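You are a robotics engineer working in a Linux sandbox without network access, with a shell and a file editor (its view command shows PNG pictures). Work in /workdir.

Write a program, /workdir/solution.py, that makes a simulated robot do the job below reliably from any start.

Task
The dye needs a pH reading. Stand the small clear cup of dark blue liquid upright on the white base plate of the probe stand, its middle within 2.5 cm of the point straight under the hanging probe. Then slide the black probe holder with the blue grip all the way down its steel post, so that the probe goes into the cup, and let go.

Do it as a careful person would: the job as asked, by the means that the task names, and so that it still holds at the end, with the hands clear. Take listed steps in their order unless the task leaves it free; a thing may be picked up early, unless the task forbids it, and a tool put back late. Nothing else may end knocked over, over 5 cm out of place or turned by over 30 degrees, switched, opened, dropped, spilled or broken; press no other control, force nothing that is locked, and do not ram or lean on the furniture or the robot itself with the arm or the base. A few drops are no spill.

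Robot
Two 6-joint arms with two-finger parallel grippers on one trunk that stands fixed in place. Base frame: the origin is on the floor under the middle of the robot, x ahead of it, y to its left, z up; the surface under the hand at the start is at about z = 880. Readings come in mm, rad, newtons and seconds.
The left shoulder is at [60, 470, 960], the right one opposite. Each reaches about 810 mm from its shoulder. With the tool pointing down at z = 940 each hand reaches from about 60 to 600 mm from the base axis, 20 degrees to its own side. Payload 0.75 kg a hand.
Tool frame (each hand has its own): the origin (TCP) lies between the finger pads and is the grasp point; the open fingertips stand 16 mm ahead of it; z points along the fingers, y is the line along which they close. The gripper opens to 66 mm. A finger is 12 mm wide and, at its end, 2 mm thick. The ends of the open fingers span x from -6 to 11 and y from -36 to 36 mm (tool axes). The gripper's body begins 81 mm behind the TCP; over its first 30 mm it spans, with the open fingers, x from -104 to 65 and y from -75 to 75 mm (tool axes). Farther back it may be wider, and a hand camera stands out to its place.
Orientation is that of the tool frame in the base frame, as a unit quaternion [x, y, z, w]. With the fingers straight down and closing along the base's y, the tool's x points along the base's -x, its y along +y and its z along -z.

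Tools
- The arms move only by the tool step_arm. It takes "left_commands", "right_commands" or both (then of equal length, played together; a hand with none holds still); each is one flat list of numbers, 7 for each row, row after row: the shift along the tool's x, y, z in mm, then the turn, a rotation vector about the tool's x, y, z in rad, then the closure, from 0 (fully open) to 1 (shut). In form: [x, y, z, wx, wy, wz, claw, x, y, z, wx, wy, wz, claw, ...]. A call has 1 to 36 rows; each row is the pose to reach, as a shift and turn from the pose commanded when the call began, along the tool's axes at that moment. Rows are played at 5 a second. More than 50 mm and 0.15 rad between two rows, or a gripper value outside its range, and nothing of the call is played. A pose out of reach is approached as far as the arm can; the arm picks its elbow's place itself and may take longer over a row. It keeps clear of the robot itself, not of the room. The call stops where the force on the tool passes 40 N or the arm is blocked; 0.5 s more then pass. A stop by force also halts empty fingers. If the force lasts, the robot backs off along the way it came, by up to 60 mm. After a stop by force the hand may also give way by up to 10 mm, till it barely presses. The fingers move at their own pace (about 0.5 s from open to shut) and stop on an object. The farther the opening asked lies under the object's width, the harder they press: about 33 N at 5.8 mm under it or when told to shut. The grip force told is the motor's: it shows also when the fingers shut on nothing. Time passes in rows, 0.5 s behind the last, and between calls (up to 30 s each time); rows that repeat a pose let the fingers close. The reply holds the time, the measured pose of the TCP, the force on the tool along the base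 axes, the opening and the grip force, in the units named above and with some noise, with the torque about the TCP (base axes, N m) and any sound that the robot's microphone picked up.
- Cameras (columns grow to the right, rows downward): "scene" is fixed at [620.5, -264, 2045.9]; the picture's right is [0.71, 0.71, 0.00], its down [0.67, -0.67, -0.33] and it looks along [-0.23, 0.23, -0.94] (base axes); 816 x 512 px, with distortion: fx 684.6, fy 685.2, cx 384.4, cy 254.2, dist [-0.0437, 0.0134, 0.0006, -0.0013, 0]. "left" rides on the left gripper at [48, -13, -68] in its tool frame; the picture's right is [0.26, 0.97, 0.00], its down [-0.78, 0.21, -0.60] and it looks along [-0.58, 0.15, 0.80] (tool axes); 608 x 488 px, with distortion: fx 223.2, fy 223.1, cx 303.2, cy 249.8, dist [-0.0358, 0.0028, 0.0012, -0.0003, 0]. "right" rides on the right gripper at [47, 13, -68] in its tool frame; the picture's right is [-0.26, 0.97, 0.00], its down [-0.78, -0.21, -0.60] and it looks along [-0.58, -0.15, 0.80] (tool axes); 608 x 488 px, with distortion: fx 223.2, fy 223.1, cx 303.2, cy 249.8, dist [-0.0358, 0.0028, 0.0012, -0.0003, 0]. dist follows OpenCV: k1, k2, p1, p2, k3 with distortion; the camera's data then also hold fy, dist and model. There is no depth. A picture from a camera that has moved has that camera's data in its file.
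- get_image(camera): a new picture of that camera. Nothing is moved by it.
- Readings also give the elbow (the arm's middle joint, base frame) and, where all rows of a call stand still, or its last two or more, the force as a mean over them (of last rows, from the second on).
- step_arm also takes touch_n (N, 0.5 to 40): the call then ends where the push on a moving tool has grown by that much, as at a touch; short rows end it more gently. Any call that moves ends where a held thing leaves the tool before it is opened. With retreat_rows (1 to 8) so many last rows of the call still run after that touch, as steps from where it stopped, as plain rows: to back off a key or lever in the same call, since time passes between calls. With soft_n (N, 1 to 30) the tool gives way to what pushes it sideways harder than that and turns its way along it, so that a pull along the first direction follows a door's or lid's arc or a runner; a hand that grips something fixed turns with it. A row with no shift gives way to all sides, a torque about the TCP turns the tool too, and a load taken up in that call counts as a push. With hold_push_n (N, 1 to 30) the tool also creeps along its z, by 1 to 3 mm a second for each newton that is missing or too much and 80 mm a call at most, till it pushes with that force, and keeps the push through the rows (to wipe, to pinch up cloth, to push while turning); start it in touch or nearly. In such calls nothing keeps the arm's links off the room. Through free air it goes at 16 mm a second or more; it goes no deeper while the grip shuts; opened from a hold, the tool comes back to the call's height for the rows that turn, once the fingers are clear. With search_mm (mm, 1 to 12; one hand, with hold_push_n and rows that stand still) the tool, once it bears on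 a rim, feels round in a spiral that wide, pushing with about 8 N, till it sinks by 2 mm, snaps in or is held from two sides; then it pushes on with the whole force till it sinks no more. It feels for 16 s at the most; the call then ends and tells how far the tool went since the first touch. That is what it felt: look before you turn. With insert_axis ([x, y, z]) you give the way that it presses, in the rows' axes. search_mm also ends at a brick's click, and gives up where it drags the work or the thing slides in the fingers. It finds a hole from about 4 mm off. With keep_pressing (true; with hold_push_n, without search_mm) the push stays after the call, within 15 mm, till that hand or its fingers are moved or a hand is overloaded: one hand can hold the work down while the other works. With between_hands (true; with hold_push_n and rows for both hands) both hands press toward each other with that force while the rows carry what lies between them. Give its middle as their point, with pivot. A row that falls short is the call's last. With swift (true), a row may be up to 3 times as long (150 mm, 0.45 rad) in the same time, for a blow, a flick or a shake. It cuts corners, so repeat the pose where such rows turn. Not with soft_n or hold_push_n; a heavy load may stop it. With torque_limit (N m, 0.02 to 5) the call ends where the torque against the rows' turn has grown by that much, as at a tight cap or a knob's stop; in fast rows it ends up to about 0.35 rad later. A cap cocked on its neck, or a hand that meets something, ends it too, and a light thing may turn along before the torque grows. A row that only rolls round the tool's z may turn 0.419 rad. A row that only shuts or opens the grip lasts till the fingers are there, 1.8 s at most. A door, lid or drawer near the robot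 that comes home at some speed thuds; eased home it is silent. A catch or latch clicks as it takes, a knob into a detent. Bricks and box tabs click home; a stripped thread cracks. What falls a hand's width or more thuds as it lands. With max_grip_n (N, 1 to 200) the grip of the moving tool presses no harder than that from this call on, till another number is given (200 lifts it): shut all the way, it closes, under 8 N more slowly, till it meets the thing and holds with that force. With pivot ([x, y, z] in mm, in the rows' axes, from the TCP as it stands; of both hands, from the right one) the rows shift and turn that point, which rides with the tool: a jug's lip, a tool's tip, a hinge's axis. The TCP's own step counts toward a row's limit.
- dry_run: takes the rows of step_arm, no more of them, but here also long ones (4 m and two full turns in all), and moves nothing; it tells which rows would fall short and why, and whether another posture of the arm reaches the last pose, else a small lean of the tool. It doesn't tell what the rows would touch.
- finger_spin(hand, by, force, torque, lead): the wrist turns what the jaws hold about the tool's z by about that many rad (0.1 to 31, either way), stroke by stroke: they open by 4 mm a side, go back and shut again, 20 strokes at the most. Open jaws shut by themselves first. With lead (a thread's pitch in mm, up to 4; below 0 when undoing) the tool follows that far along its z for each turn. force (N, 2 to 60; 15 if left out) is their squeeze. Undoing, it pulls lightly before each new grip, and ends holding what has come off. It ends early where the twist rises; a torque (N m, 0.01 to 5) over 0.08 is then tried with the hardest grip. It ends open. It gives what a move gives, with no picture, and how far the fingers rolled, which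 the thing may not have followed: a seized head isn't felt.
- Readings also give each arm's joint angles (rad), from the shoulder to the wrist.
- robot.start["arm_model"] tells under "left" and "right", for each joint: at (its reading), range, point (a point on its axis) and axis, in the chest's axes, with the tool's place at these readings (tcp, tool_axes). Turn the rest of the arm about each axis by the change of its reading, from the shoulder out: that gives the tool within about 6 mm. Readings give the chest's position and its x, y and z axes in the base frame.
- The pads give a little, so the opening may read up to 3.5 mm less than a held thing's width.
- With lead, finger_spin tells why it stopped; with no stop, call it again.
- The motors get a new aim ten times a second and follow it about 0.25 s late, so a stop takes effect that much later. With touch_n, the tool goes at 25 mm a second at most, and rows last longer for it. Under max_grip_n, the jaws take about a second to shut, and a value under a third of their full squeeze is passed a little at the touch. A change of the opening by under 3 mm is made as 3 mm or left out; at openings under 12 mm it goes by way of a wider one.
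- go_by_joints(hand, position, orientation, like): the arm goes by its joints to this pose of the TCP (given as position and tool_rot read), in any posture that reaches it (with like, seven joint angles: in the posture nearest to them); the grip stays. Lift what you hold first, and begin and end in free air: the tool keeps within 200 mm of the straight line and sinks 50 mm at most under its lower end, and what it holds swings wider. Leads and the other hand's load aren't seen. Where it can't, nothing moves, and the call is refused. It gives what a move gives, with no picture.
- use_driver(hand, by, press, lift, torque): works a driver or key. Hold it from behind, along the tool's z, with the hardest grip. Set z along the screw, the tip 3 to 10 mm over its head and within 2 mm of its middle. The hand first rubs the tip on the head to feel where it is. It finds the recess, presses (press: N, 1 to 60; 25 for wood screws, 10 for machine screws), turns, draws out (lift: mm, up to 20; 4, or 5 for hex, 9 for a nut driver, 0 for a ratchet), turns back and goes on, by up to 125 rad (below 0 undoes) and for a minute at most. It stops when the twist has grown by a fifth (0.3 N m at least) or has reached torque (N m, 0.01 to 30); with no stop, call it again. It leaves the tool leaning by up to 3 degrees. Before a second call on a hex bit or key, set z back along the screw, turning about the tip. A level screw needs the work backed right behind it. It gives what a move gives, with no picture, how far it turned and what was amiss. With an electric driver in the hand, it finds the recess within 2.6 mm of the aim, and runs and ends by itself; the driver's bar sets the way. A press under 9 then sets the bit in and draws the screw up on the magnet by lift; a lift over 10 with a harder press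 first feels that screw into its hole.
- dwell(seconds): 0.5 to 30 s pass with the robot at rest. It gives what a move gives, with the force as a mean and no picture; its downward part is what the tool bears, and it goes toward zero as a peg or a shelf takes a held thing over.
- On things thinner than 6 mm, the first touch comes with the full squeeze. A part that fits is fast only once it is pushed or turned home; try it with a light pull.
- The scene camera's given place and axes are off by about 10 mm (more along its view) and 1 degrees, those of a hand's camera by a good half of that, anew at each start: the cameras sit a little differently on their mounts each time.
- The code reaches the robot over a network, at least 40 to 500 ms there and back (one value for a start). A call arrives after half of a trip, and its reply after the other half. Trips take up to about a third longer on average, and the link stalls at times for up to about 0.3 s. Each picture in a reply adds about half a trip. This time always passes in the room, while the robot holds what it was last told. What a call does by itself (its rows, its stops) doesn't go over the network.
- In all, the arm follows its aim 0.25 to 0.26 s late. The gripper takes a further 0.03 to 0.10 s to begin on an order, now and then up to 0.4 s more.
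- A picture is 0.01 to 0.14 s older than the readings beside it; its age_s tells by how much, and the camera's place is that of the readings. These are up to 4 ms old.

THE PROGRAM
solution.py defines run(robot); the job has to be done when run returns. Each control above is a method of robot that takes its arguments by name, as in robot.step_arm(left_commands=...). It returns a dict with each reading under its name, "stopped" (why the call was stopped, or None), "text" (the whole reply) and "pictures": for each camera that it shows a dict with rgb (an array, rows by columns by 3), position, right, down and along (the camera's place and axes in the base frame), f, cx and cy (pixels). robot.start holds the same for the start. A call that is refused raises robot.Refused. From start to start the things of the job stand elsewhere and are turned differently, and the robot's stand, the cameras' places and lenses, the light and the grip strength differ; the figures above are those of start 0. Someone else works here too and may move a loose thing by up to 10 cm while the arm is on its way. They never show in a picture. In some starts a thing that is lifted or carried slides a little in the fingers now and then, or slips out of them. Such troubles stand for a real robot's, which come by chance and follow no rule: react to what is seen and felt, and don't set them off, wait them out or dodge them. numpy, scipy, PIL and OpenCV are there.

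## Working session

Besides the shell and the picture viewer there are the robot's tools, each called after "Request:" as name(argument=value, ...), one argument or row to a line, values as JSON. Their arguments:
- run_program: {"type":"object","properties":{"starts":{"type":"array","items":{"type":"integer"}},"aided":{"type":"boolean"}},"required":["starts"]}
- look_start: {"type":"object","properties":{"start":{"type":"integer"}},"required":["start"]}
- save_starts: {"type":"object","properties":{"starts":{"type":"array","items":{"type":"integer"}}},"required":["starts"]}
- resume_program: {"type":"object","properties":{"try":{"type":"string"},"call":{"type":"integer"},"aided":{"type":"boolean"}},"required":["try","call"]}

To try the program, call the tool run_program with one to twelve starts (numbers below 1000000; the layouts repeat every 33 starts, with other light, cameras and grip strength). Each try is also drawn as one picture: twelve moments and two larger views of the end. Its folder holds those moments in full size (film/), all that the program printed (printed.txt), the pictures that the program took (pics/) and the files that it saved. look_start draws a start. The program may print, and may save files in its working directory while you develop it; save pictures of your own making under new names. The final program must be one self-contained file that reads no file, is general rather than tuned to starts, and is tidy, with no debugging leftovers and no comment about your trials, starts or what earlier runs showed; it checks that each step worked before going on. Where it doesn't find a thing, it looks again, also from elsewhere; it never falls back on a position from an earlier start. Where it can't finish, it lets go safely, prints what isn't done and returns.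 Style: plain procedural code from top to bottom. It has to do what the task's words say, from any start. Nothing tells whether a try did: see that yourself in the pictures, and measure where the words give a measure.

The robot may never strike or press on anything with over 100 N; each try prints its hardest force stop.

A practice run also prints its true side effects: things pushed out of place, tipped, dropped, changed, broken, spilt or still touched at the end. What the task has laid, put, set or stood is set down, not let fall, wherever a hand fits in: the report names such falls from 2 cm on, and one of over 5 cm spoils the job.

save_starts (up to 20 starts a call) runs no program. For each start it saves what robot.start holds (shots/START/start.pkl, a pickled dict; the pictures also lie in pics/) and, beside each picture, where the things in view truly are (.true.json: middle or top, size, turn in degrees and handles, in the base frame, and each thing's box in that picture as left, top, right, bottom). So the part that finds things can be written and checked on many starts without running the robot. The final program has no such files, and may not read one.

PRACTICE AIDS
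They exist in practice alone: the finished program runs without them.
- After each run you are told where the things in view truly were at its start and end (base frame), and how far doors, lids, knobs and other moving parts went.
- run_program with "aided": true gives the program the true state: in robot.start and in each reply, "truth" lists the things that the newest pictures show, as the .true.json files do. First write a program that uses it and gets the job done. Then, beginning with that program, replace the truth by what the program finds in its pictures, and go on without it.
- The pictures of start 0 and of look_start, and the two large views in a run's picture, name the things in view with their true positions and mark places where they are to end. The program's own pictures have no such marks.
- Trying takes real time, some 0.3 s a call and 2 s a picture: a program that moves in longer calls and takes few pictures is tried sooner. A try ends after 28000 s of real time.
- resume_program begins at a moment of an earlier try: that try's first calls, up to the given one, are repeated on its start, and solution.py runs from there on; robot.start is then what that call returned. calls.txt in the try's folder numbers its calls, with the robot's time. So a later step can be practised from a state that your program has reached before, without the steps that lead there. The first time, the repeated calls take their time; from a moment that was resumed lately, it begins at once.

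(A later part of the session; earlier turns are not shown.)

```bash
cd /workdir && cat dev/main.py
```

```text
"""Stand the cup of dark blue dye under the pH probe, then slide the probe holder down its post.

The cup is wider than the gripper opens, so it is carried by a pinch on its rim. The arms' readings are
some millimetres and degrees off, so every approach is steered by outlines fitted in the hand's pictures.
Lengths are in mm; headings, tilts and yaws are in degrees.
"""
import cv2
import numpy as np
from scipy.optimize import least_squares
from scipy.spatial.transform import Rotation

DEG = np.pi / 180
UP = np.array([0.0, 0.0, 1.0])
RANDOM = np.random.default_rng(0)

TABLE = 880.0
OPENING = 66.0
FINGERTIP = np.array([9.0, 0.0, 16.0])
CUP_HEIGHT = 85.0
RIM_RADIUS = 33.5
CARRY_HEIGHT = 25.0
LEFT_REACH = 705.0

# The stand's frame: origin on the plate under the probe, x toward the post, z up.
PLATE_HEIGHT = 12.0
GRIP_POINT = np.array([39.0, -50.0, 291.0])
TRAVEL = 122.0

# Which end of its friction band each joint rests at when it has only sagged under the arm's weight.
SAGGED = np.array([0.0, 1.0, 0.0, 0.0, 0.0, 0.0, 0.0])


class Trouble(Exception):
    """A step did not work; the message tells what was seen or felt."""


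# ---------------------------------------------------------------- geometry

def turn(vector):
    return Rotation.from_rotvec(vector).as_matrix()


def turn_of(matrix):
    return Rotation.from_matrix(matrix).as_rotvec()


def level(heading):
    return np.array([np.cos(heading * DEG), np.sin(heading * DEG), 0.0])


def attitude(heading, tilt, roll=0.0, lean=0.0):
    """Tool axes with the fingers tilted from straight down toward a heading."""
    ahead, left = level(heading), level(heading + 90)
    down = np.column_stack([-ahead, left, -UP])
    return turn(ahead * lean * DEG) @ turn(-left * tilt * DEG) @ down @ turn(UP * roll * DEG)


def at_stand(job, point):
    """A point of the stand's frame in the base frame."""
    return job['stand'] + turn(UP * job['yaw'] * DEG) @ point


def from_stand(job, point):
    """A point of the base frame in the stand's frame."""
    return (point - job['stand']) @ turn(UP * job['yaw'] * DEG)


# ---------------------------------------------------------------- moving the arms

def make_arm(robot, side):
    arm = {'robot': robot, 'side': side, 'sign': 1 if side == 'left' else -1, 'reading': robot.start,
           'model': robot.start['arm_model'][side], 'slack': SAGGED, 'claw': 0.0, 'held': None,
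           'skew': np.zeros(3), 'skew_doubt': 3.0, 'mount': None, 'mount_match': 0.0, 'flipped': False}
    arm['home'] = pose(arm)
    return arm


def read(arm, name):
    return np.array(arm['reading'][arm['side'] + '_' + name], float)


def pose(arm):
    """The TCP and the tool axes, the latter corrected by the skew that the camera has shown."""
    return read(arm, 'position'), Rotation.from_quat(read(arm, 'tool_rot')).as_matrix() @ turn(arm['skew'])


def from_shoulder(arm, place):
    """Level distance and heading from the arm's shoulder to a place."""
    x, y, _ = place - arm['robot'].start['chest position'] - arm['model']['point'][1]
    return np.hypot(x, y), np.arctan2(y, x) / DEG


def kinematics(arm, angles):
    """TCP, tool axes and Jacobian at these joint angles."""
    model, start = arm['model'], arm['robot'].start
    rotation, shift = np.array(start['chest axes'], float).T, np.array(start['chest position'], float)
    points, axes = [], []
    for axis, point, change in zip(np.array(model['axis']), np.array(model['point']), angles - model['at']):
        points.append(rotation @ point + shift)
        axes.append(rotation @ axis)
        step = turn(axis * change)
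        shift = shift + rotation @ (point - step @ point)
        rotation = rotation @ step
    tcp = rotation @ model['tcp'] + shift
    jacobian = np.vstack([np.cross(axes, tcp - points).T, 200 * np.array(axes).T])
    return tcp, rotation @ Rotation.from_matrix(np.array(model['tool_axes']).T).as_matrix(), jacobian


def solve_joints(arm, angles, position, rotation):
    low, high = np.array(arm['model']['range']).T
    for _ in range(60):
        p, r, jacobian = kinematics(arm, angles)
        error = np.r_[position - p, 200 * turn_of(rotation @ r.T)]
        if np.linalg.norm(error) < 0.05:
            break
        step = np.linalg.solve(jacobian.T @ jacobian + 100 * np.eye(7), jacobian.T @ error)
        angles = np.clip(angles + step / max(1, np.abs(step).max() / 0.3), low, high)
    return angles


def give(arm, position):
    """Sag and half width of the friction band of each joint (rad); the shoulder's grow with the reach."""
    reach = from_shoulder(arm, position)[0]
    return SAGGED * -5.3e-5 * reach, np.array([0.004, 3.6e-5 * reach, 1e-9, 0.009, 0.003, 0.0055, 0.0035])


def glide(arm, position, rotation, stride, pressing=False):
    """One straight move, with each joint's command led by its sag and friction. Returns why it stopped."""
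    here, now = pose(arm)
    shift, spin = position - here, turn_of(rotation @ now.T)
    count = int(np.ceil(max(np.linalg.norm(shift) / stride, np.linalg.norm(spin) / 0.09, 1)))
    first = angles = read(arm, 'joint angles')
    first_p, first_r, _ = kinematics(arm, angles)
    slack = arm['slack']
    sag, band = give(arm, here)
    aim_p, aim_r, _ = kinematics(arm, angles + sag + band * slack)
    rows = [np.r_[np.zeros(6), arm['claw']]]
    for share in np.arange(1, count + 1) / count:
        before = angles
        angles = solve_joints(arm, angles, first_p + shift * share, turn(spin * share) @ first_r)
        slack = np.where(np.abs(angles - before) > 0.001, np.sign(angles - before), np.clip(slack, -1, 1))
        sag, band = give(arm, here + shift * share)
        p, r, _ = kinematics(arm, angles + sag + band * slack)
        row = np.r_[aim_r.T @ (p - aim_p), turn_of(aim_r.T @ r), arm['claw']]
        jump = row - rows[-1]
        pieces = int(max(np.linalg.norm(jump[:3]) / 48, np.linalg.norm(jump[3:6]) / 0.14)) + 1
        rows += list(np.linspace(rows[-1], row, pieces + 1)[1:])
        if len(rows) > 32:
            break
    arm['reading'] = arm['robot'].step_arm(**{arm['side'] + '_commands': np.ravel(rows[1:37]).tolist()})
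    reached = read(arm, 'joint angles')
    lag = slack + (angles - reached) / band
    if arm['reading']['stopped']:
        arm['slack'] = SAGGED
    elif pressing:
        arm['slack'] = lag
    else:
        arm['slack'] = np.where((reached - first) * slack > 0.005, slack, np.clip(lag, -1, 1))
    return arm['reading']['stopped']


def move(arm, position, rotation, within=6.0, stride=30.0):
    """Glide until the readings show the pose; a held cup has to stay in the fingers on the way."""
    stops = 0
    for _ in range(6):
        stops += bool(glide(arm, position, rotation, stride))
        if arm['held'] is not None and read(arm, 'width') < 1.5:
            arm['held'] = None
            raise Trouble('the cup slipped out of the fingers')
        here, now = pose(arm)
        miss = max(np.linalg.norm(here - position), 70 * np.linalg.norm(turn_of(rotation @ now.T)))
        if miss < within or stops > 1:
            break
    if miss > within + 6:
        raise Trouble(f"the {arm['side']} hand stays {miss:.0f} mm from where it should go")


def set_fingers(arm, width, force=200):
    arm['claw'] = 1 - width / OPENING
    arm['reading'] = arm['robot'].step_arm(**{arm['side'] + '_commands': [0, 0, 0, 0, 0, 0, arm['claw']] * 3},
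                                           max_grip_n=force)
    return read(arm, 'width')


def flip_wrist(arm, position, rotation):
    """Change to the wrist's other posture on the way to a pose in free air."""
    before = read(arm, 'joint angles')
    like = np.r_[before[:4], (0.0, 0.6, 0.0) if arm['flipped'] else (1.5, -0.9, 0.0)]
    arm['reading'] = arm['robot'].go_by_joints(hand=arm['side'], position=position.tolist(), like=like.tolist(),
                                               orientation=Rotation.from_matrix(rotation).as_quat().tolist())
    arm.update(slack=SAGGED, skew_doubt=3.0, flipped=read(arm, 'joint angles')[5] < 0)
    if np.linalg.norm(pose(arm)[0] - position) > 30:
        raise Trouble('the wrist did not turn over')


# ---------------------------------------------------------------- shapes and their colours

BLUE, CYAN, BRIGHT = np.array([[-0.5, -0.5, 1.0], [-1.0, 0.5, 0.5], [0.5, 0.5, 0.0]])


def box(xs, ys, zs):
    return np.array([[x, y, z] for x in xs for y in ys for z in zs], float)


def barrel(bottom, top):
    """Points round two level circles, each given by its radius and height."""
    return np.array([radius * level(a) + z * UP for radius, z in (bottom, top) for a in np.arange(0, 360, 7.5)])


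def part(corners, count, *cues, cut=-np.inf):
    """A convex body, the number of samples on its outline above the height cut, and the colour steps expected
    from outside to inside, each scaled by a clear step's size."""
    return {'corners': corners, 'count': count, 'cues': np.array([cues[0], cues[-1]]), 'cut': cut}


def holder(drop):
    """Blue grip, black bar and probe, slid down by drop."""
    return [part(box((32, 47.6), (-73.5, -17.2), (284.7, 297.9)) - drop * UP, 36, BLUE / 0.2),
            part(box((-14, 125.3), (-15, 15), (279.4, 302.6)) - drop * UP, 24, -BRIGHT / 0.4),
            part(barrel((5.8, 140), (5.8, 279)) - drop * UP, 24, CYAN / 0.1)]


PLATE = [part(box((-70.4, 149.2), (-78.8, 78.8), (-5.3, 0)), 70, BRIGHT / 0.15)]
# The liquid, measured from the middle of the cup's rim.
CUP = [part(barrel((30, 2 - CUP_HEIGHT), (32, 38 - CUP_HEIGHT)), 60, BLUE / 0.04, -BRIGHT / 0.12)]
# The ends of the open fingers in the tool frame.
FINGERS = [part(np.array([[9.1, 33, 16.4], [-1, 33, 16.1], [14.5, 44.8, -10], [-9.9, 35.3, -10]]) * [1, side, 1],
                40, -BRIGHT / 0.3, cut=-9) for side in (1, -1)]


# ---------------------------------------------------------------- fitting shapes to pictures
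# A state is a thing's place, its turn, and the skew of the camera about the TCP (both rotation vectors).
# A belief is a state with the square root of its covariance.

def belief(place, spread, turned=np.zeros(3), turn_doubt=(0, 0, 0), skew_doubt=0.0):
    return {'state': np.r_[place, turned, 0, 0, 0],
            'root': np.diag(np.r_[np.broadcast_to(spread, 3), np.array(turn_doubt) * DEG, [skew_doubt * DEG] * 3])}


def loosen(old, spread, skew_doubt):
    """A belief after the hand has moved on."""
    added = np.diag(np.r_[[spread] * 3, 0, 0, 0, [skew_doubt * DEG] * 3] ** 2)
    values, vectors = np.linalg.eigh(old['root'] @ old['root'].T + added)
    return {'state': old['state'], 'root': vectors * np.sqrt(np.maximum(values, 0))}


def make_view(picture, centre, pivot, skew, hide_fingers):
    """A white-balanced picture with a fourth channel that is 0 where the black fingers hide the room."""
    rgb = cv2.GaussianBlur(picture['rgb'].astype(np.float32), (0, 0), 0.8)
    rgb /= np.median(rgb[rgb.min(axis=2) >= np.median(rgb.min(axis=2))], axis=0) * 0.85
    black = np.pad((rgb.max(axis=2) < 0.33) & hide_fingers, 1, constant_values=True)
    labels = cv2.connectedComponents(black.astype(np.uint8))[1]
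    hidden = cv2.dilate((labels == labels[0, 0]).astype(np.uint8), np.ones((5, 5)))[1:-1, 1:-1]
    u, _, v = np.linalg.svd(np.column_stack([picture['right'], picture['down'], picture['along']]))
    return {'image': np.dstack([rgb, 1 - hidden]).astype(np.float32), 'lens': picture,
            'centre': np.array(centre, float), 'axes': u @ v, 'pivot': np.array(pivot, float), 'skew': skew}


def project(view, states, points):
    """Pixels of a thing's points, one row for each state."""
    states, lens = np.atleast_2d(states), view['lens']
    world = points @ turn(states[:, 3:6]).transpose(0, 2, 1) + states[:, None, :3]
    seen = ((world - view['pivot']) @ turn(view['skew'] + states[:, 6:]) + view['pivot'] - view['centre']) @ view['axes']
    x, y = np.moveaxis(np.clip(seen[..., :2] / np.maximum(seen[..., 2:], 1), -2.5, 2.5), -1, 0)
    k1, k2, p1, p2, k3 = lens['dist']
    r = x * x + y * y
    scale = 1 + r * (k1 + r * (k2 + r * k3))
    return np.stack([lens['f'] * (x * scale + 2 * p1 * x * y + p2 * (r + 2 * x * x)) + lens['cx'],
                     lens['fy'] * (y * scale + 2 * p2 * x * y + p1 * (r + 2 * y * y)) + lens['cy']], axis=-1)


def outline(view, state, parts):
    """Points on the parts' silhouettes, with their outward normals in the picture and their colour cues."""
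    points, normals, cues = [], [], []
    for one in parts:
        pixels = project(view, state, one['corners'])[0]
        ring = cv2.convexHull(pixels.astype(np.float32), returnPoints=False).ravel()
        ring = np.r_[ring, ring[0]]
        run = np.r_[0, np.cumsum(np.linalg.norm(np.diff(pixels[ring], axis=0), axis=1))]
        at = (np.arange(one['count']) + 0.5) / one['count'] * run[-1]
        here, there = (np.column_stack([np.interp(s, run, c) for c in one['corners'][ring].T]) for s in (at, at + 0.01))
        along = project(view, state, there)[0] - project(view, state, here)[0]
        along /= np.linalg.norm(along, axis=1, keepdims=True) + 1e-12
        keep = here[:, 2] > one['cut']
        points.append(here[keep])
        normals.append(along[keep, ::-1] * [1, -1])
        cues.append(np.tile(one['cues'], (keep.sum(), 1, 1)))
    return np.vstack(points), np.vstack(normals), np.vstack(cues)


def contrast(view, pixels, normals, cues, gap):
    """The colour steps across outline samples, and which of the samples are in plain view."""
    inner, outer = (cv2.remap(view['image'], (pixels + side * gap * normals).astype(np.float32), None, cv2.INTER_LINEAR)
                    for side in (-1, 1))
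    clear = inner[..., 3] * outer[..., 3] > 0.99
    return np.einsum('hnc,nkc->khn', (inner - outer)[..., :3], cues) * clear, clear


def rate(view, parts, state):
    """Support for a state (score), the share of its outline in view (seen) and the support there (match)."""
    points, normals, cues = outline(view, state, parts)
    steps, clear = contrast(view, project(view, state, points), normals, cues, 3.0)
    score = np.tanh(steps.min(axis=0)).mean()
    return {'score': score, 'seen': clear.mean(), 'match': score / max(clear.mean(), 0.15)}


def search(view, parts, prior, count, gaps):
    """The best supported of many states drawn from a belief, in ever narrower rounds."""
    best = np.zeros((1, 9))
    for narrowing, gap in enumerate(gaps):
        drawn = best[RANDOM.integers(len(best), size=count)] + RANDOM.normal(size=(count, 9)) * 1.3 * 0.3 ** narrowing
        points, normals, cues = outline(view, prior['state'] + prior['root'] @ best[0], parts)
        steps, _ = contrast(view, project(view, prior['state'] + drawn @ prior['root'].T, points), normals, cues, gap)
        scores = np.tanh(steps.min(axis=0)).mean(axis=1) - 0.002 * (drawn ** 2).sum(axis=1)
        best = drawn[np.argsort(-scores)[:20]]
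    return scores.max(), best[0]


def locate(view, parts, prior):
    """Update a belief from a picture: a coarse search, then the outline is snapped to the nearest edges."""
< truncated lines 322-365 >
...en fingertips in it tell where the camera sits on the hand."""
    arm['reading'] = arm['robot'].dwell(seconds=0.5)
    picture = arm['robot'].get_image(camera=arm['side'])['pictures'][arm['side']]
    tcp, axes = read(arm, 'position'), Rotation.from_quat(read(arm, 'tool_rot')).as_matrix()
    if arm['mount_match'] < 0.9 and read(arm, 'width') > OPENING - 1.5:
        view = make_view(picture, picture['position'], tcp, np.zeros(3), False)
        found = locate(view, FINGERS, belief(tcp, 6, turn_of(axes)))
        if found['match'] > max(arm['mount_match'], 0.7):
            arm.update(mount=axes.T @ (view['centre'] - found['state'][:3]), mount_match=found['match'])
    if arm['mount'] is None:
        raise Trouble(f"the {arm['side']} camera does not show its fingertips")
    return make_view(picture, tcp + axes @ arm['mount'], tcp, axes @ arm['skew'], True)


def learn_skew(arm, found):
    """Move the skew that a fit has shown into the arm's own correction."""
    arm['skew'] = arm['skew'] + Rotation.from_quat(read(arm, 'tool_rot')).inv().apply(found['state'][6:])
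    arm['skew_doubt'] = min(np.linalg.norm(found['root'][6:], axis=1).max() / DEG + 0.8, 3.0)
    found['state'][6:] = 0


def find(arm, name, parts, prior, yaws, enough):
    """Search the table in the scene picture, and failing that from the hand at several places."""
    xs, ys = range(290, 760, 45), range(-450, 500, 45)
    found = scan(scene_view(arm['robot']), parts, prior, xs, ys, yaws)
    for y, heading in ((330, -15), (130, -30), (330, 20)):
        if found['score'] > enough:
            break
        move(arm, np.array([300, y, 1200.0]), attitude(heading, 25), within=15)
        found = scan(scene_view(arm['robot']), parts, prior, xs, ys, yaws)
        if found['score'] <= enough:
            found = scan(hand_view(arm), parts, loosen(prior, 6, arm['skew_doubt']), xs, ys, yaws)
    if found['score'] <= enough:
        raise Trouble(f'the {name} is nowhere to be seen')
    return found['state']


def find_things(arm, job):
    """Rough places of the stand and the cup, as far as they are not known."""
    if job['stand'] is None:
        prior = belief((TABLE + PLATE_HEIGHT) * UP, (16, 16, 6), turn_doubt=(0, 0, 8), skew_doubt=0.5)
        state = find(arm, 'probe stand', PLATE + holder(job['drop'])[:2], prior, (-25, 0, 25), 0.45)
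        job.update(stand=state[:3], yaw=state[5] / DEG)
    if job['cup'] is None:
        job['cup'] = find(arm, 'cup', CUP, belief((TABLE + CUP_HEIGHT) * UP, (16, 16, 4)), (0,), 0.3)[:3]


def see_stand(arm, job, view, spread):
    """Place the stand relative to the hand as it is now."""
    prior = belief(job['stand'], spread, UP * job['yaw'] * DEG, skew_doubt=arm['skew_doubt'])
    found = locate(view, PLATE + holder(job['drop']), prior)
    if found['match'] < 0.55:
        raise Trouble('the stand is not where the hand looks for it')
    job['stand'] = found['state'][:3]
    learn_skew(arm, found)
    view['skew'] = Rotation.from_quat(read(arm, 'tool_rot')).apply(arm['skew'])


def cup_offset(job, view):
    """How far from the point under the probe the cup stands on the plate; infinite if it is not seen near it."""
    found = locate(view, CUP, belief(at_stand(job, CUP_HEIGHT * UP), (14, 14, 1.5)))
    if found['match'] < 0.45:
        return np.inf
    job['cup'] = found['state'][:3]
    return np.linalg.norm(from_stand(job, job['cup'])[:2])


def inspect_plate(arm, job):
    """Look at the stand from in front of it. Returns the cup's offset from its goal."""
    move(arm, at_stand(job, [-135, -25, 165]), attitude(job['yaw'] - 12, 48), within=10)
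    view = hand_view(arm)
    see_stand(arm, job, view, (15, 15, 9))
    return cup_offset(job, view)


# ---------------------------------------------------------------- handling the cup

def pinch_pose(arm, rim, heading, tilt):
    """The pose with the cup's wall between the fingertips, on the side that faces the other arm."""
    rotation = attitude(heading, tilt, lean=2 * arm['sign'])
    depth = np.interp(tilt, [20, 35, 48, 57], [23, 20, 16, 13])
    tip = rim - depth * UP + 8 * level(heading) - arm['sign'] * RIM_RADIUS * level(heading + 90)
    return tip - rotation @ FINGERTIP, rotation


def approach_cup(arm, job, heading, tilt):
    """Close in on the cup look by look, until the fingertips hang just over its wall."""
    found = None
    for back, aside in ((200, 33), (130, 33), (70, 20), (0, 0)):
        position, rotation = pinch_pose(arm, job['cup'], heading, tilt)
        if back:
            move(arm, position - back * rotation[:, 2] + aside * arm['sign'] * level(heading + 90), rotation, 2 + back / 25)
        else:
            set_fingers(arm, 32)
            move(arm, position + 36 * UP, rotation, within=2.5, stride=15)
        view = hand_view(arm)
        if found is None:
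            around = range(-135, 140, 45)
            found = scan(view, CUP, belief(job['cup'], (18, 18, 9), skew_doubt=arm['skew_doubt']), around, around)
            if found['score'] < 0.45:
                job['cup'] = None
                raise Trouble('the cup is not where it was seen')
            if np.linalg.norm(found['state'][:2] - job['cup'][:2]) > 50:
                job['cup'] = found['state'][:3]
                raise Trouble('the cup stands somewhere else now')
        else:
            found = locate(view, CUP, loosen(found, 1.2, 0.25))
            if found['match'] < (0.45 if back else 0.25):
                raise Trouble('the cup is no longer in front of the hand')
        job['cup'] = found['state'][:3]
        learn_skew(arm, found)


def take_cup(arm, job, heading, tilt):
    """Pinch the rim and lift the cup a little."""
    approach_cup(arm, job, heading, tilt)
    position, rotation = pinch_pose(arm, job['cup'], heading, tilt)
    move(arm, position + 24 * UP, rotation, within=3, stride=5)
    for height in (12, 4, 0):
        stopped = glide(arm, position + height * UP, rotation, stride=4)
        if stopped or pose(arm)[0][2] > position[2] + height + 6:
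            raise Trouble('the fingers met something on their way over the rim')
    if not 1.5 < set_fingers(arm, 0) < 12:
        raise Trouble('the fingers did not shut on the wall of the cup')
    here, now = pose(arm)
    arm['held'] = {'rim': now.T @ (job['cup'] - here), 'axis': now.T @ UP, 'rotation': rotation, 'heading': heading,
                   'ground': job['cup'][2] - CUP_HEIGHT}
    clear_plate = job['stand'][2] - PLATE_HEIGHT + CARRY_HEIGHT
    on_plate = over_plate(job, job['cup'], 0)
    carry(arm, job, np.r_[job['cup'][:2], arm['held']['ground'] + CARRY_HEIGHT - on_plate * PLATE_HEIGHT], heading)
    see_held_cup(arm, hand_view(arm))


def over_plate(job, place, margin):
    x, y, _ = from_stand(job, place)
    return -70 - margin < x < 150 + margin and abs(y) < 80 + margin


def see_held_cup(arm, view):
    """Measure how the cup hangs in the fingers. Returns its tilt."""
    held, (here, now) = arm['held'], pose(arm)
    prior = belief(here + now @ held['rim'], 4, np.cross(UP, now @ held['axis']), turn_doubt=(4, 4, 0))
    found = locate(view, CUP, prior)
    if found['match'] < 0.35:
        raise Trouble('the cup does not hang in the fingers as it should')
    held.update(rim=now.T @ (found['state'][:3] - here), axis=now.T @ turn(found['state'][3:6]) @ UP)
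    return np.linalg.norm(found['state'][3:5]) / DEG


def held_pose(arm, foot, heading):
    """The pose of the hand that brings the lowest point of the held cup to a height and its middle over a place."""
    held = arm['held']
    rotation = turn(UP * (heading - held['heading']) * DEG) @ held['rotation']
    axis = rotation @ held['axis']
    lowest = rotation @ held['rim'] - CUP_HEIGHT * axis - 32 * np.hypot(axis[0], axis[1]) * UP
    return foot - lowest, rotation


def carry(arm, job, foot, heading, within=3.0):
    try:
        move(arm, *held_pose(arm, foot, heading), within=within, stride=14)
    finally:
        here, now = pose(arm)
        if arm['held'] is not None:
            job['cup'] = np.r_[(here + now @ arm['held']['rim'])[:2], job['cup'][2]]
        else:
            job['cup'] = np.r_[(here + now @ (FINGERTIP + [0, arm['sign'] * RIM_RADIUS, 0]))[:2], job['cup'][2]]


def set_down(arm, job, foot, heading):
    """Lower the cup until the ground stops the hand, let go and back away."""
    position, rotation = held_pose(arm, foot, heading)
    move(arm, position + 5 * UP, rotation, within=3, stride=5)
    for depth in range(1, 20, 3):
        stopped = glide(arm, position - depth * UP, rotation, stride=2, pressing=True)
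        if stopped or depth > 1 and pose(arm)[0][2] > position[2] - depth + 3.5:
            break
    job['cup'] = foot + CUP_HEIGHT * UP
    arm['held'] = None
    back_off(arm)


def back_off(arm):
    """Let go, rise clear of the rim and draw back from the work."""
    here, now = pose(arm)
    if arm['flipped']:
        set_fingers(arm, 50)
        move(arm, here - 130 * now[:, 2], now, within=12, stride=15)
    elif here[2] < TABLE + 190:
        if read(arm, 'width') < 25:
            set_fingers(arm, 28)
        move(arm, here + 28 * UP, now, within=5, stride=6)
        move(arm, here + 28 * UP - 110 * now[:, 2], now, within=12, stride=20)
    set_fingers(arm, OPENING)


def go_home(arm):
    if np.linalg.norm(pose(arm)[0] - arm['home'][0]) > 60:
        move(arm, *arm['home'], within=25)


def bring_cup_nearer(arm, other, job):
    """With the right hand, stand the cup in front of and beside the stand, where the left hand reaches it."""
    go_home(other)
    spot = at_stand(job, [-150, -150, -PLATE_HEIGHT])
    while from_shoulder(other, spot)[0] < LEFT_REACH - 65:
        spot[1] -= 5
    distance, heading = from_shoulder(arm, job['cup'])
    tilt = np.interp(max(distance, from_shoulder(arm, spot)[0]), [590, 670, 705, 750], [20, 38, 48, 57])
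    take_cup(arm, job, heading, tilt)
    spot[2] = arm['held']['ground']
    heading = from_shoulder(arm, spot)[1]
    carry(arm, job, spot + CARRY_HEIGHT * UP, heading)
    see_held_cup(arm, hand_view(arm))
    set_down(arm, job, spot, heading)
    go_home(arm)


def bring_cup_under_probe(arm, job):
    """With the left hand, carry the cup low to the plate's corner, over the plate, and set it down."""
    distance, heading = from_shoulder(arm, job['cup'])
    take_cup(arm, job, heading + 12, np.interp(distance, [LEFT_REACH, 750], [48, 57]))
    heading, height = job['yaw'] - 12, CARRY_HEIGHT - PLATE_HEIGHT
    if not over_plate(job, job['cup'], 0):
        gate = at_stand(job, [-120, -85, 0])
        gate[2] = arm['held']['ground'] + CARRY_HEIGHT
        carry(arm, job, gate, heading)
        view = hand_view(arm)
        see_stand(arm, job, view, 5)
        see_held_cup(arm, view)
        carry(arm, job, at_stand(job, [-100, -70, height]), heading)
        carry(arm, job, at_stand(job, [-50, -35, height]), heading)
    carry(arm, job, at_stand(job, [-3, 0, height]), heading)
    see_held_cup(arm, hand_view(arm))
    set_down(arm, job, at_stand(job, [-3, 0, 0]), heading)


def place_cup(left, right, job):
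    find_things(left, job)
    to_left, to_right = from_shoulder(left, job['cup'])[0], from_shoulder(right, job['cup'])[0]
    if to_left > max(LEFT_REACH, to_right):
        bring_cup_nearer(right, left, job)
    go_home(right)
    if inspect_plate(left, job) > 15:
        bring_cup_under_probe(left, job)
        if inspect_plate(left, job) > 15:
            raise Trouble('the cup does not stand under the probe')


# ---------------------------------------------------------------- sliding the holder

def see_holder(arm, job, view):
    """Measure how far the holder has been slid down."""
    prior = belief(job['stand'], (1.5, 1.5, 15), UP * job['yaw'] * DEG)
    found = locate(view, holder(job['drop']), prior)
    if found['match'] < 0.45:
        raise Trouble('the probe holder is not where the hand looks for it')
    job['drop'] += job['stand'][2] - found['state'][2]


def lower_probe(arm, job):
    """Take the blue grip between level fingers, slide it down until it stops, and let go."""
    rotation = attitude(job['yaw'], 90, roll=-90)
    move(arm, at_stand(job, [-190, 20, 270]), attitude(job['yaw'] - 20, 60), within=15)
    flip_wrist(arm, at_stand(job, GRIP_POINT - [160, 0, 0]), rotation)
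    view = hand_view(arm)
    see_stand(arm, job, view, (10, 14, 6))
    if cup_offset(job, view) > 20:
        raise Trouble('the cup no longer stands under the probe')
    move(arm, at_stand(job, GRIP_POINT - [70, 0, job['drop']]), rotation, within=4, stride=20)
    see_stand(arm, job, hand_view(arm), 3)
    grip = at_stand(job, GRIP_POINT - job['drop'] * UP)
    move(arm, grip, rotation, within=2.5, stride=15)
    if not 10 < set_fingers(arm, 0, force=14) < 20:
        raise Trouble('the fingers did not shut on the blue grip')
    top, rest = pose(arm)[0], TRAVEL - job['drop']
    for depth in np.r_[np.arange(15, rest - 10, 35), rest - 5, rest + np.arange(4, 25, 5)]:
        stopped = glide(arm, top - depth * UP, rotation, stride=5, pressing=depth > rest - 10)
        slid = top[2] - pose(arm)[0][2]
        if stopped or slid < depth - (9 if depth > rest else 25):
            break
    job['drop'] += slid
    back_off(arm)
    view = hand_view(arm)
    see_stand(arm, job, view, 4)
    see_holder(arm, job, view)
    if job['drop'] < TRAVEL - 5:
        raise Trouble(f"the holder is only {job['drop']:.0f} mm down")
    return cup_offset(job, view)


# ---------------------------------------------------------------- the job

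def recover(arm, job):
    """After trouble: set down what is held, get clear of the work and bring the wrist back to its usual posture."""
    if arm['held'] is not None:
        ground = job['stand'][2] if over_plate(job, job['cup'], 0) else arm['held']['ground']
        here, now = pose(arm)
        ahead = now[:, 2]
        set_down(arm, job, np.r_[job['cup'][:2], ground], np.arctan2(ahead[1], ahead[0]) / DEG)
    else:
        back_off(arm)
    if arm['flipped']:
        move(arm, at_stand(job, GRIP_POINT - [160, 0, 0]), pose(arm)[1], within=15)
        flip_wrist(arm, at_stand(job, [-190, 20, 270]), attitude(job['yaw'] - 20, 60))


def run(robot):
    left, right = make_arm(robot, 'left'), make_arm(robot, 'right')
    job = {'stand': None, 'yaw': 0.0, 'cup': None, 'drop': 0.0}
    for _ in range(8):
        try:
            place_cup(left, right, job)
            offset = lower_probe(left, job)
            print(f"Done: the cup stands {offset:.0f} mm from under the probe, the holder is {job['drop']:.0f} mm down.")
            return
        except (Trouble, robot.Refused) as trouble:
            print(f'Trouble: {trouble}.')
        for arm in (left, right):
            try:
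                recover(arm, job)
            except (Trouble, robot.Refused) as trouble:
                print(f'Trouble while getting clear: {trouble}.')
    print('Not done.')
```

```bash
cd /workdir && cat dev/spy.py; ls runs/012_start3; cat runs/012_start3/printed.txt; cat runs/012_start3/spy.txt | cut -c1-230 | head -120
```

```text
# ======== development wrapper (not part of the final program)
import pickle as _pk, time as _time
_LOG, _TXT, _STATE = [], [], {}
np.set_printoptions(suppress=True, precision=1, linewidth=220)
def _say(*a): _TXT.append(' '.join(str(x) for x in a))
def _wrap(name, after=None, before=None):
    f = globals()[name]
    def g(*a, **k):
        if before: before(*a, **k)
        r = f(*a, **k)
        if after: after(r, *a, **k)
        return r
    globals()[name] = g
def _glide(r, arm, position, rotation, stride, pressing=False):
    p, R = pose(arm)
    _say('   glide t', arm['reading']['t'], arm['side'][0], p, 'err', p - position, '%.1f' % (np.linalg.norm(turn_of(rotation @ R.T)) / DEG), 'F', read(arm, 'contact_force').round(), 'w', read(arm, 'width'), 'P' if pressing else '', r or '')
def _locate(r, view, parts, prior):
    if _STATE.get('scan'): return
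    name = {60: 'cup', 70: 'stand', 36: 'holder', 40: 'fingers'}[parts[0]['count']]
    _say('  locate', name, r['state'][:3], 'd', (r['state'] - prior['state'])[:3], 'turn', r['state'][3:6] / DEG, 'skew', (view['skew'] + r['state'][6:]) / DEG, 'score %.2f seen %.2f match %.2f' % (r['score'], r['seen'], r['match']), '#%d' % len(_LOG))
    _LOG.append({'view': {k: v for k, v in view.items() if k not in ('image', 'lens')}, 'pic': _STATE['n'], 'parts': parts, 'prior': {k: prior[k].copy() for k in ('state', 'root')}, 'state': r['state'].copy(), 'name': name})
def _scan_after(r, view, parts, prior, *a, **k):
    _STATE['scan'] = False; _locate(r, view, parts, prior)
_wrap('glide', _glide); _wrap('locate', _locate)
_wrap('scan', _scan_after, lambda *a, **k: _STATE.update(scan=True))
_wrap('set_fingers', lambda r, arm, *a, **k: _say('  fingers', a, r, read(arm, 'grip_force'), pose(arm)[0], arm['reading']['stopped'] or ''))
for _n in ('take_cup', 'set_down', 'back_off', 'inspect_plate', 'bring_cup_nearer', 'bring_cup_under_probe', 'lower_probe', 'recover', 'flip_wrist', 'go_home', 'find_things'):
    _wrap(_n, None, lambda *a, _n=_n, **k: _say(_n))
_run = run
def run(robot):
    global print
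    import builtins
    def print(*a): builtins.print(*a); _say('PRINT', *a)
    pics = []; get = robot.get_image
    class Spy:
        def __getattr__(self, k): return getattr(robot, k)
        def get_image(self, camera):
            r = get(camera=camera); p = r['pictures'][camera]
            pics.append({**p, 'rgb': cv2.imencode('.png', p['rgb'])[1]}); _STATE['n'] = len(pics) - 1
            for t in r.get('truth', []):
                if t['name'] == 'sample cup': _say('      TRUE cup', t['centre'], 'tilt', t['tilt'], t['foot_top_z'])
            return r
    try: _run(Spy())
    finally:
        open('spy.txt', 'w').write('\n'.join(_TXT)); _pk.dump((_LOG, pics), open('spy.pkl', 'wb'))
calls.txt
film
film.png
pics
printed.txt
solution.py
spy.pkl
spy.txt
Trouble: the stand is not where the hand looks for it.
Trouble: the stand is not where the hand looks for it.
Trouble: the stand is not where the hand looks for it.
Trouble: the stand is not where the hand looks for it.
Trouble: the stand is not where the hand looks for it.
Trouble: the stand is not where the hand looks for it.
Trouble: the holder is only 116 mm down.
Trouble: the cup does not stand under the probe.
Not done.
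find_things
      TRUE cup [513.0, -34.0, 923.0] tilt 0 [880.0, 965.0]
  locate stand [558.9 119.  887.3] d [558.9 119.   -4.7] turn [ 0.   0.  -0.7] skew [-0.4  0.2  0. ] score 0.95 seen 1.00 match 0.95 #0
      TRUE cup [513.0, -34.0, 923.0] tilt 0 [880.0, 965.0]
  locate cup [510.7 -23.5 963.3] d [510.7 -23.5  -1.7] turn [0. 0. 0.] skew [0. 0. 0.] score 1.00 seen 1.00 match 1.00 #1
go_home
inspect_plate
   glide t 13.9 l [ 422.4   96.9 1055.2] err [-1.3  1.3  2.9] 0.3 F [-7. 13. -2.] w 66.1  
      TRUE cup [513.0, -34.0, 923.0] tilt 0 [880.0, 965.0]
  locate fingers [ 417.2   91.6 1058.8] d [-5.6 -4.2  2.7] turn [ 14.7 130.7  -6.9] skew [0. 0. 0.] score 0.96 seen 1.00 match 0.96 #2
  locate stand [554.4 106.  894.6] d [ -4.6 -13.    7.3] turn [ 0.   0.  -0.7] skew [3.8 1.7 0.6] score 0.93 seen 1.00 match 0.93 #3
  locate cup [554.5 105.  979.6] d [ 0.1 -1.   0. ] turn [0. 0. 0.] skew [3.8 1.7 0.6] score -0.16 seen 1.00 match -0.16 #4
bring_cup_under_probe
take_cup
   glide t 18.5 l [ 389.7   58.2 1099.5] err [1.5 1.1 1. ] 0.2 F [-0. -4. -6.] w 66.1  
      TRUE cup [513.0, -34.0, 923.0] tilt 0 [880.0, 965.0]
  locate cup [501.7 -40.5 973.9] d [ -9.  -17.   10.6] turn [0. 0. 0.] skew [4.8 1.2 0.6] score 0.88 seen 1.00 match 0.88 #5
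   glide t 22.8 l [ 424.2   13.9 1060.5] err [ 1.7  2.8 -1.7] 0.7 F [-10.  14.  -3.] w 66.1  
      TRUE cup [513.0, -34.0, 923.0] tilt 0 [880.0, 965.0]
  locate cup [498.3 -41.9 973.6] d [-3.4 -1.4 -0.3] turn [-0.  0. -0.] skew [4.7 1.6 0.1] score 0.87 seen 1.00 match 0.87 #6
   glide t 26.4 l [ 445.4  -28.5 1022. ] err [-3.2 -2.8  0.2] 0.3 F [-9. 18. -2.] w 66.1  
      TRUE cup [513.0, -34.0, 923.0] tilt 0 [880.0, 965.0]
  locate cup [496.7 -43.3 973.9] d [-1.7 -1.3  0.4] turn [0. 0. 0.] skew [ 4.5  1.8 -0.2] score 0.84 seen 1.00 match 0.84 #7
  fingers (32,) 32.0 0.0 [ 446.   -30.  1023.5] 
   glide t 32.0 l [ 478.6  -69.4 1008.2] err [ 0.   2.8 -3.1] 0.6 F [-15.  22.  -4.] w 32.0  
   glide t 33.1 l [ 478.5  -73.7 1012.2] err [-0.1 -1.5  0.9] 0.3 F [-14.  24.  -5.] w 32.0  
      TRUE cup [513.0, -34.0, 923.0] tilt 0 [880.0, 965.0]
  locate cup [498.7 -43.2 975.2] d [2.  0.  1.2] turn [-0. -0.  0.] skew [4.1 1.7 0.6] score 0.46 seen 0.52 match 0.89 #8
   glide t 36.9 l [481.2 -70.3 998.9] err [ 0.6  1.9 -1.7] 0.4 F [ 0. -3.  5.] w 32.0  
   glide t 38.4 l [479.9 -73.3 988.9] err [-0.7 -1.1  0.3] 0.3 F [ 4. -4.  7.] w 32.0  
   glide t 39.9 l [481.5 -70.9 979.3] err [ 0.9  1.3 -1.3] 0.3 F [-1. -0.  4.] w 32.0  
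   glide t 41.0 l [479.9 -72.5 977.5] err [-0.7 -0.3  0.9] 0.3 F [ 1. -2.  6.] w 32.0  
  fingers (0,) 4.1 32.9 [479.2 -73.3 976.9] 
   glide t 44.2 l [478.9 -73.3 999. ] err [-0.4  0.4 -2.9] 0.4 F [  0.   2. -12.] w 4.1  
      TRUE cup [512.0, -37.0, 947.0] tilt 2 [903.0, 990.0]
  locate cup [497.9 -44.8 999.8] d [-0.1 -1.5  0.8] turn [-0.3  0.2  0. ] skew [4.2 1.7 0.6] score 0.50 seen 0.78 match 0.64 #9
   glide t 48.6 l [426.1 -10.8 999.2] err [-0.5  0.2 -2. ] 0.2 F [ 12. -23.  -2.] w 4.1  
      TRUE cup [450.0, 36.0, 952.0] tilt 3 [907.0, 997.0]
  locate stand [551.9 106.2 891.4] d [-2.5  0.2 -3.1] turn [ 0.   0.  -0.7] skew [4.  1.4 0.5] score 0.16 seen 0.38 match 0.41 #10
PRINT Trouble: the stand is not where the hand looks for it.
recover
set_down
   glide t 52.6 l [428.   -9.5 981.1] err [ 1.   0.9 -0.1] 0.2 F [0. 2. 2.] w 4.1  
   glide t 54.4 l [426.8 -11.4 976.3] err [-0.2 -1.   1.1] 0.1 F [ 1. -3.  4.] w 4.1 P 
   glide t 55.8 l [426.2 -12.6 974.4] err [-0.8 -2.2  2.2] 0.3 F [ 3. -5.  4.] w 4.1 P 
   glide t 57.3 l [425.9 -13.  971.2] err [-1.1 -2.6  2. ] 0.7 F [ 2. -6.  5.] w 4.1 P 
   glide t 58.9 l [426.5 -12.6 970.5] err [-0.5 -2.2  4.3] 0.8 F [-1.  2.  5.] w 4.1 P 
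back_off
  fingers (28,) 28.1 0.0 [427.7 -11.4 969.6] 
   glide t 62.5 l [ 427.1  -12.3 1004.4] err [0.6 0.3 5.9] 0.6 F [-1.  3. -8.] w 28.1  
   glide t 63.8 l [ 425.1  -14.4 1000.3] err [-1.4 -1.8  1.8] 0.8 F [-4. 10.  2.] w 28.1  
   glide t 65.9 l [ 345.5    1.9 1069.9] err [-0.1  0.6 -1.8] 0.3 F [  8. -20.   3.] w 28.1  
  fingers (66.0,) 66.1 0.0 [ 344.1    3.5 1069. ] 
recover
back_off
  fingers (66.0,) 66.1 0.1 [ 301.2 -469.8 1158.7] 
find_things
go_home
inspect_plate
   glide t 71.0 l [ 421.1   78.8 1062.3] err [ 2.  -3.8  2.7] 0.5 F [  8. -18.   2.] w 66.1  
      TRUE cup [453.0, 34.0, 923.0] tilt 0 [880.0, 965.0]
  locate stand [553.1 105.3 893.9] d [-1.3 -0.7 -0.6] turn [ 0.   0.  -0.7] skew [3.7 1.6 0.8] score 0.89 seen 1.00 match 0.89 #11
  locate cup [554.9 104.3 979. ] d [ 1.8 -1.   0. ] turn [0. 0. 0.] skew [3.7 1.6 0.8] score -0.14 seen 1.00 match -0.14 #12
bring_cup_under_probe
take_cup
   glide t 75.8 l [ 313.2  110.2 1109.4] err [-0.7  1.1 -0.9] 0.6 F [  6. -13.   6.] w 66.1  
      TRUE cup [453.0, 34.0, 923.0] tilt 0 [880.0, 965.0]
  locate cup [441.   24.3 977. ] d [8.4 1.1 1.8] turn [0. 0. 0.] skew [3.9 0.2 0.7] score 0.89 seen 1.00 match 0.89 #13
   glide t 80.0 l [ 364.5   80.2 1066.1] err [0.3 0.8 0.8] 0.4 F [-9. 12. -5.] w 66.1  
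      TRUE cup [453.0, 34.0, 923.0] tilt 0 [880.0, 965.0]
  locate cup [441.2  26.6 976.9] d [ 0.2  2.4 -0.1] turn [ 0. -0.  0.] skew [4.2 0.4 1.1] score 0.83 seen 1.00 match 0.83 #14
   glide t 83.5 l [ 393.3   45.8 1025.4] err [1.  0.7 0.3] 0.3 F [-8. 12. -2.] w 66.1  
      TRUE cup [453.0, 34.0, 923.0] tilt 0 [880.0, 965.0]
  locate cup [438.   25.6 975. ] d [-3.2 -1.  -1.9] turn [-0.  0.  0.] skew [4.3 0.9 0.5] score 0.78 seen 0.93 match 0.84 #15
  fingers (32,) 32.0 0.0 [ 394.5   43.4 1027. ] 
   glide t 89.0 l [ 414.8   -1.1 1009. ] err [-3.8  1.4 -3.4] 0.8 F [-8. 17. -2.] w 32.0  
   glide t 90.1 l [ 420.2   -3.1 1014.1] err [ 1.6 -0.6  1.7] 0.3 F [-11.  14.  -1.] w 32.0  
      TRUE cup [453.0, 34.0, 923.0] tilt 0 [880.0, 965.0]
  locate cup [438.3  24.7 975.1] d [ 0.3 -0.9  0. ] turn [-0.  0. -0.] skew [4.3 0.9 0.5] score 0.42 seen 0.47 match 0.91 #16
   glide t 93.8 l [417.4  -4.2 998.3] err [-1.5 -0.8 -2.1] 0.3 F [1. 1. 4.] w 32.0  
   glide t 95.3 l [417.2  -4.4 988.8] err [-1.7 -1.   0.4] 0.3 F [ 1. -3.  7.] w 32.0  
   glide t 96.8 l [420.   -2.4 980.9] err [1.1 1.  0.5] 0.5 F [ 2. -4.  6.] w 32.0  
   glide t 98.1 l [420.   -3.4 976.3] err [ 1.1  0.  -0.1] 0.3 F [ 1. -3.  6.] w 32.0  
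  fingers (0,) 4.9 33.0 [419.9  -2.9 975.4] 
   glide t 101.2 l [419.7  -2.5 996.4] err [-0.5  0.8 -4.1] 0.7 F [ -0.   1. -12.] w 4.9  
   glide t 102.3 l [ 420.5   -4.1 1001.4] err [ 0.3 -0.8  0.9] 0.2 F [-0. -1. -9.] w 4.9  
      TRUE cup [457.0, 31.0, 949.0] tilt 0 [906.0, 992.0]
  locate cup [ 440.7   21.1 1001.3] d [ 1.6 -2.2 -1. ] turn [ 0.5 -0.1  0. ] skew [4.3 0.9 0.5] score 0.62 seen 0.77 match 0.81 #17
   glide t 106.3 l [ 424.9   -9.7 1000.6] err [-0.3  1.1 -1.1] 0.5 F [-8. 20. -4.] w 4.9  
      TRUE cup [450.0, 35.0, 953.0] tilt 2 [909.0, 997.0]
  locate stand [553.3 104.6 892.7] d [ 0.2 -0.6 -1.2] turn [ 0.   0.  -0.7] skew [3.9 1.9 1.1] score 0.10 seen 0.40 match 0.25 #18
PRINT Trouble: the stand is not where the hand looks for it.
recover
set_down
   glide t 110.3 l [426.5  -9.5 981.1] err [ 0.6  1.3 -0.6] 0.6 F [ 2. -2.  4.] w 4.9  
   glide t 111.8 l [425.8 -12.7 974.9] err [-0.1 -1.9 -0.8] 0.4 F [ 3. -5.  4.] w 4.9 P 
   glide t 113.2 l [425.9 -12.8 973.6] err [-0.  -2.   0.9] 0.4 F [0. 0. 3.] w 4.9 P 
   glide t 114.7 l [425.7 -11.6 972. ] err [-0.2 -0.8  2.3] 0.3 F [ 4. -5.  5.] w 4.9 P 
   glide t 116.2 l [426.2 -13.  970.6] err [ 0.3 -2.2  3.9] 0.8 F [ 2. -7.  8.] w 4.9 P 
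back_off
  fingers (28,) 27.7 0.0 [425.8 -12.6 968.9] 
   glide t 119.8 l [ 426.7  -14.9 1004.7] err [ 0.5 -1.9  6.1] 0.8 F [-1.  1. -9.] w 27.7  
   glide t 121.1 l [425.6 -11.9 997.5] err [-0.6  1.1 -1.1] 0.4 F [ 0. -4.  6.] w 27.7  
   glide t 123.3 l [ 343.1    2.  1069.8] err [-1.8  0.7 -1.5] 0.3 F [  5. -16.  -1.] w 27.7  
  fingers (66.0,) 65.9 0.0 [ 342.7    2.4 1069.6] 
recover
back_off
  fingers (66.0,) 66.1 0.1 [ 301.2 -469.8 1158.6] 
find_things
go_home
inspect_plate
   glide t 128.2 l [ 418.5   79.4 1061.3] err [ 0.7 -2.5  2.4] 0.4 F [  9. -18.   3.] w 65.9  
      TRUE cup [453.0, 33.0, 923.0] tilt 0 [880.0, 965.0]
  locate stand [553.1 105.4 894.4] d [-0.   0.2  0.4] turn [ 0.   0.  -0.7] skew [3.7 1.7 0.9] score 0.89 seen 1.00 match 0.89 #19
  locate cup [554.9 104.9 979.4] d [ 1.8 -0.6  0. ] turn [0. 0. 0.] skew [3.7 1.7 0.9] score -0.18 seen 1.00 match -0.18 #20
bring_cup_under_probe
take_cup
   glide t 132.6 l [ 313.2  108.2 1109.9] err [-0.3  0.1 -0.3] 0.7 F [  7. -13.   5.] w 65.9  
      TRUE cup [453.0, 33.0, 923.0] tilt 0 [880.0, 965.0]
  locate cup [441.5  24.4 977.4] d [9.4 2.5 2.3] turn [0. 0. 0.] skew [4.1 0.1 1. ] score 0.88 seen 1.00 match 0.88 #21
```

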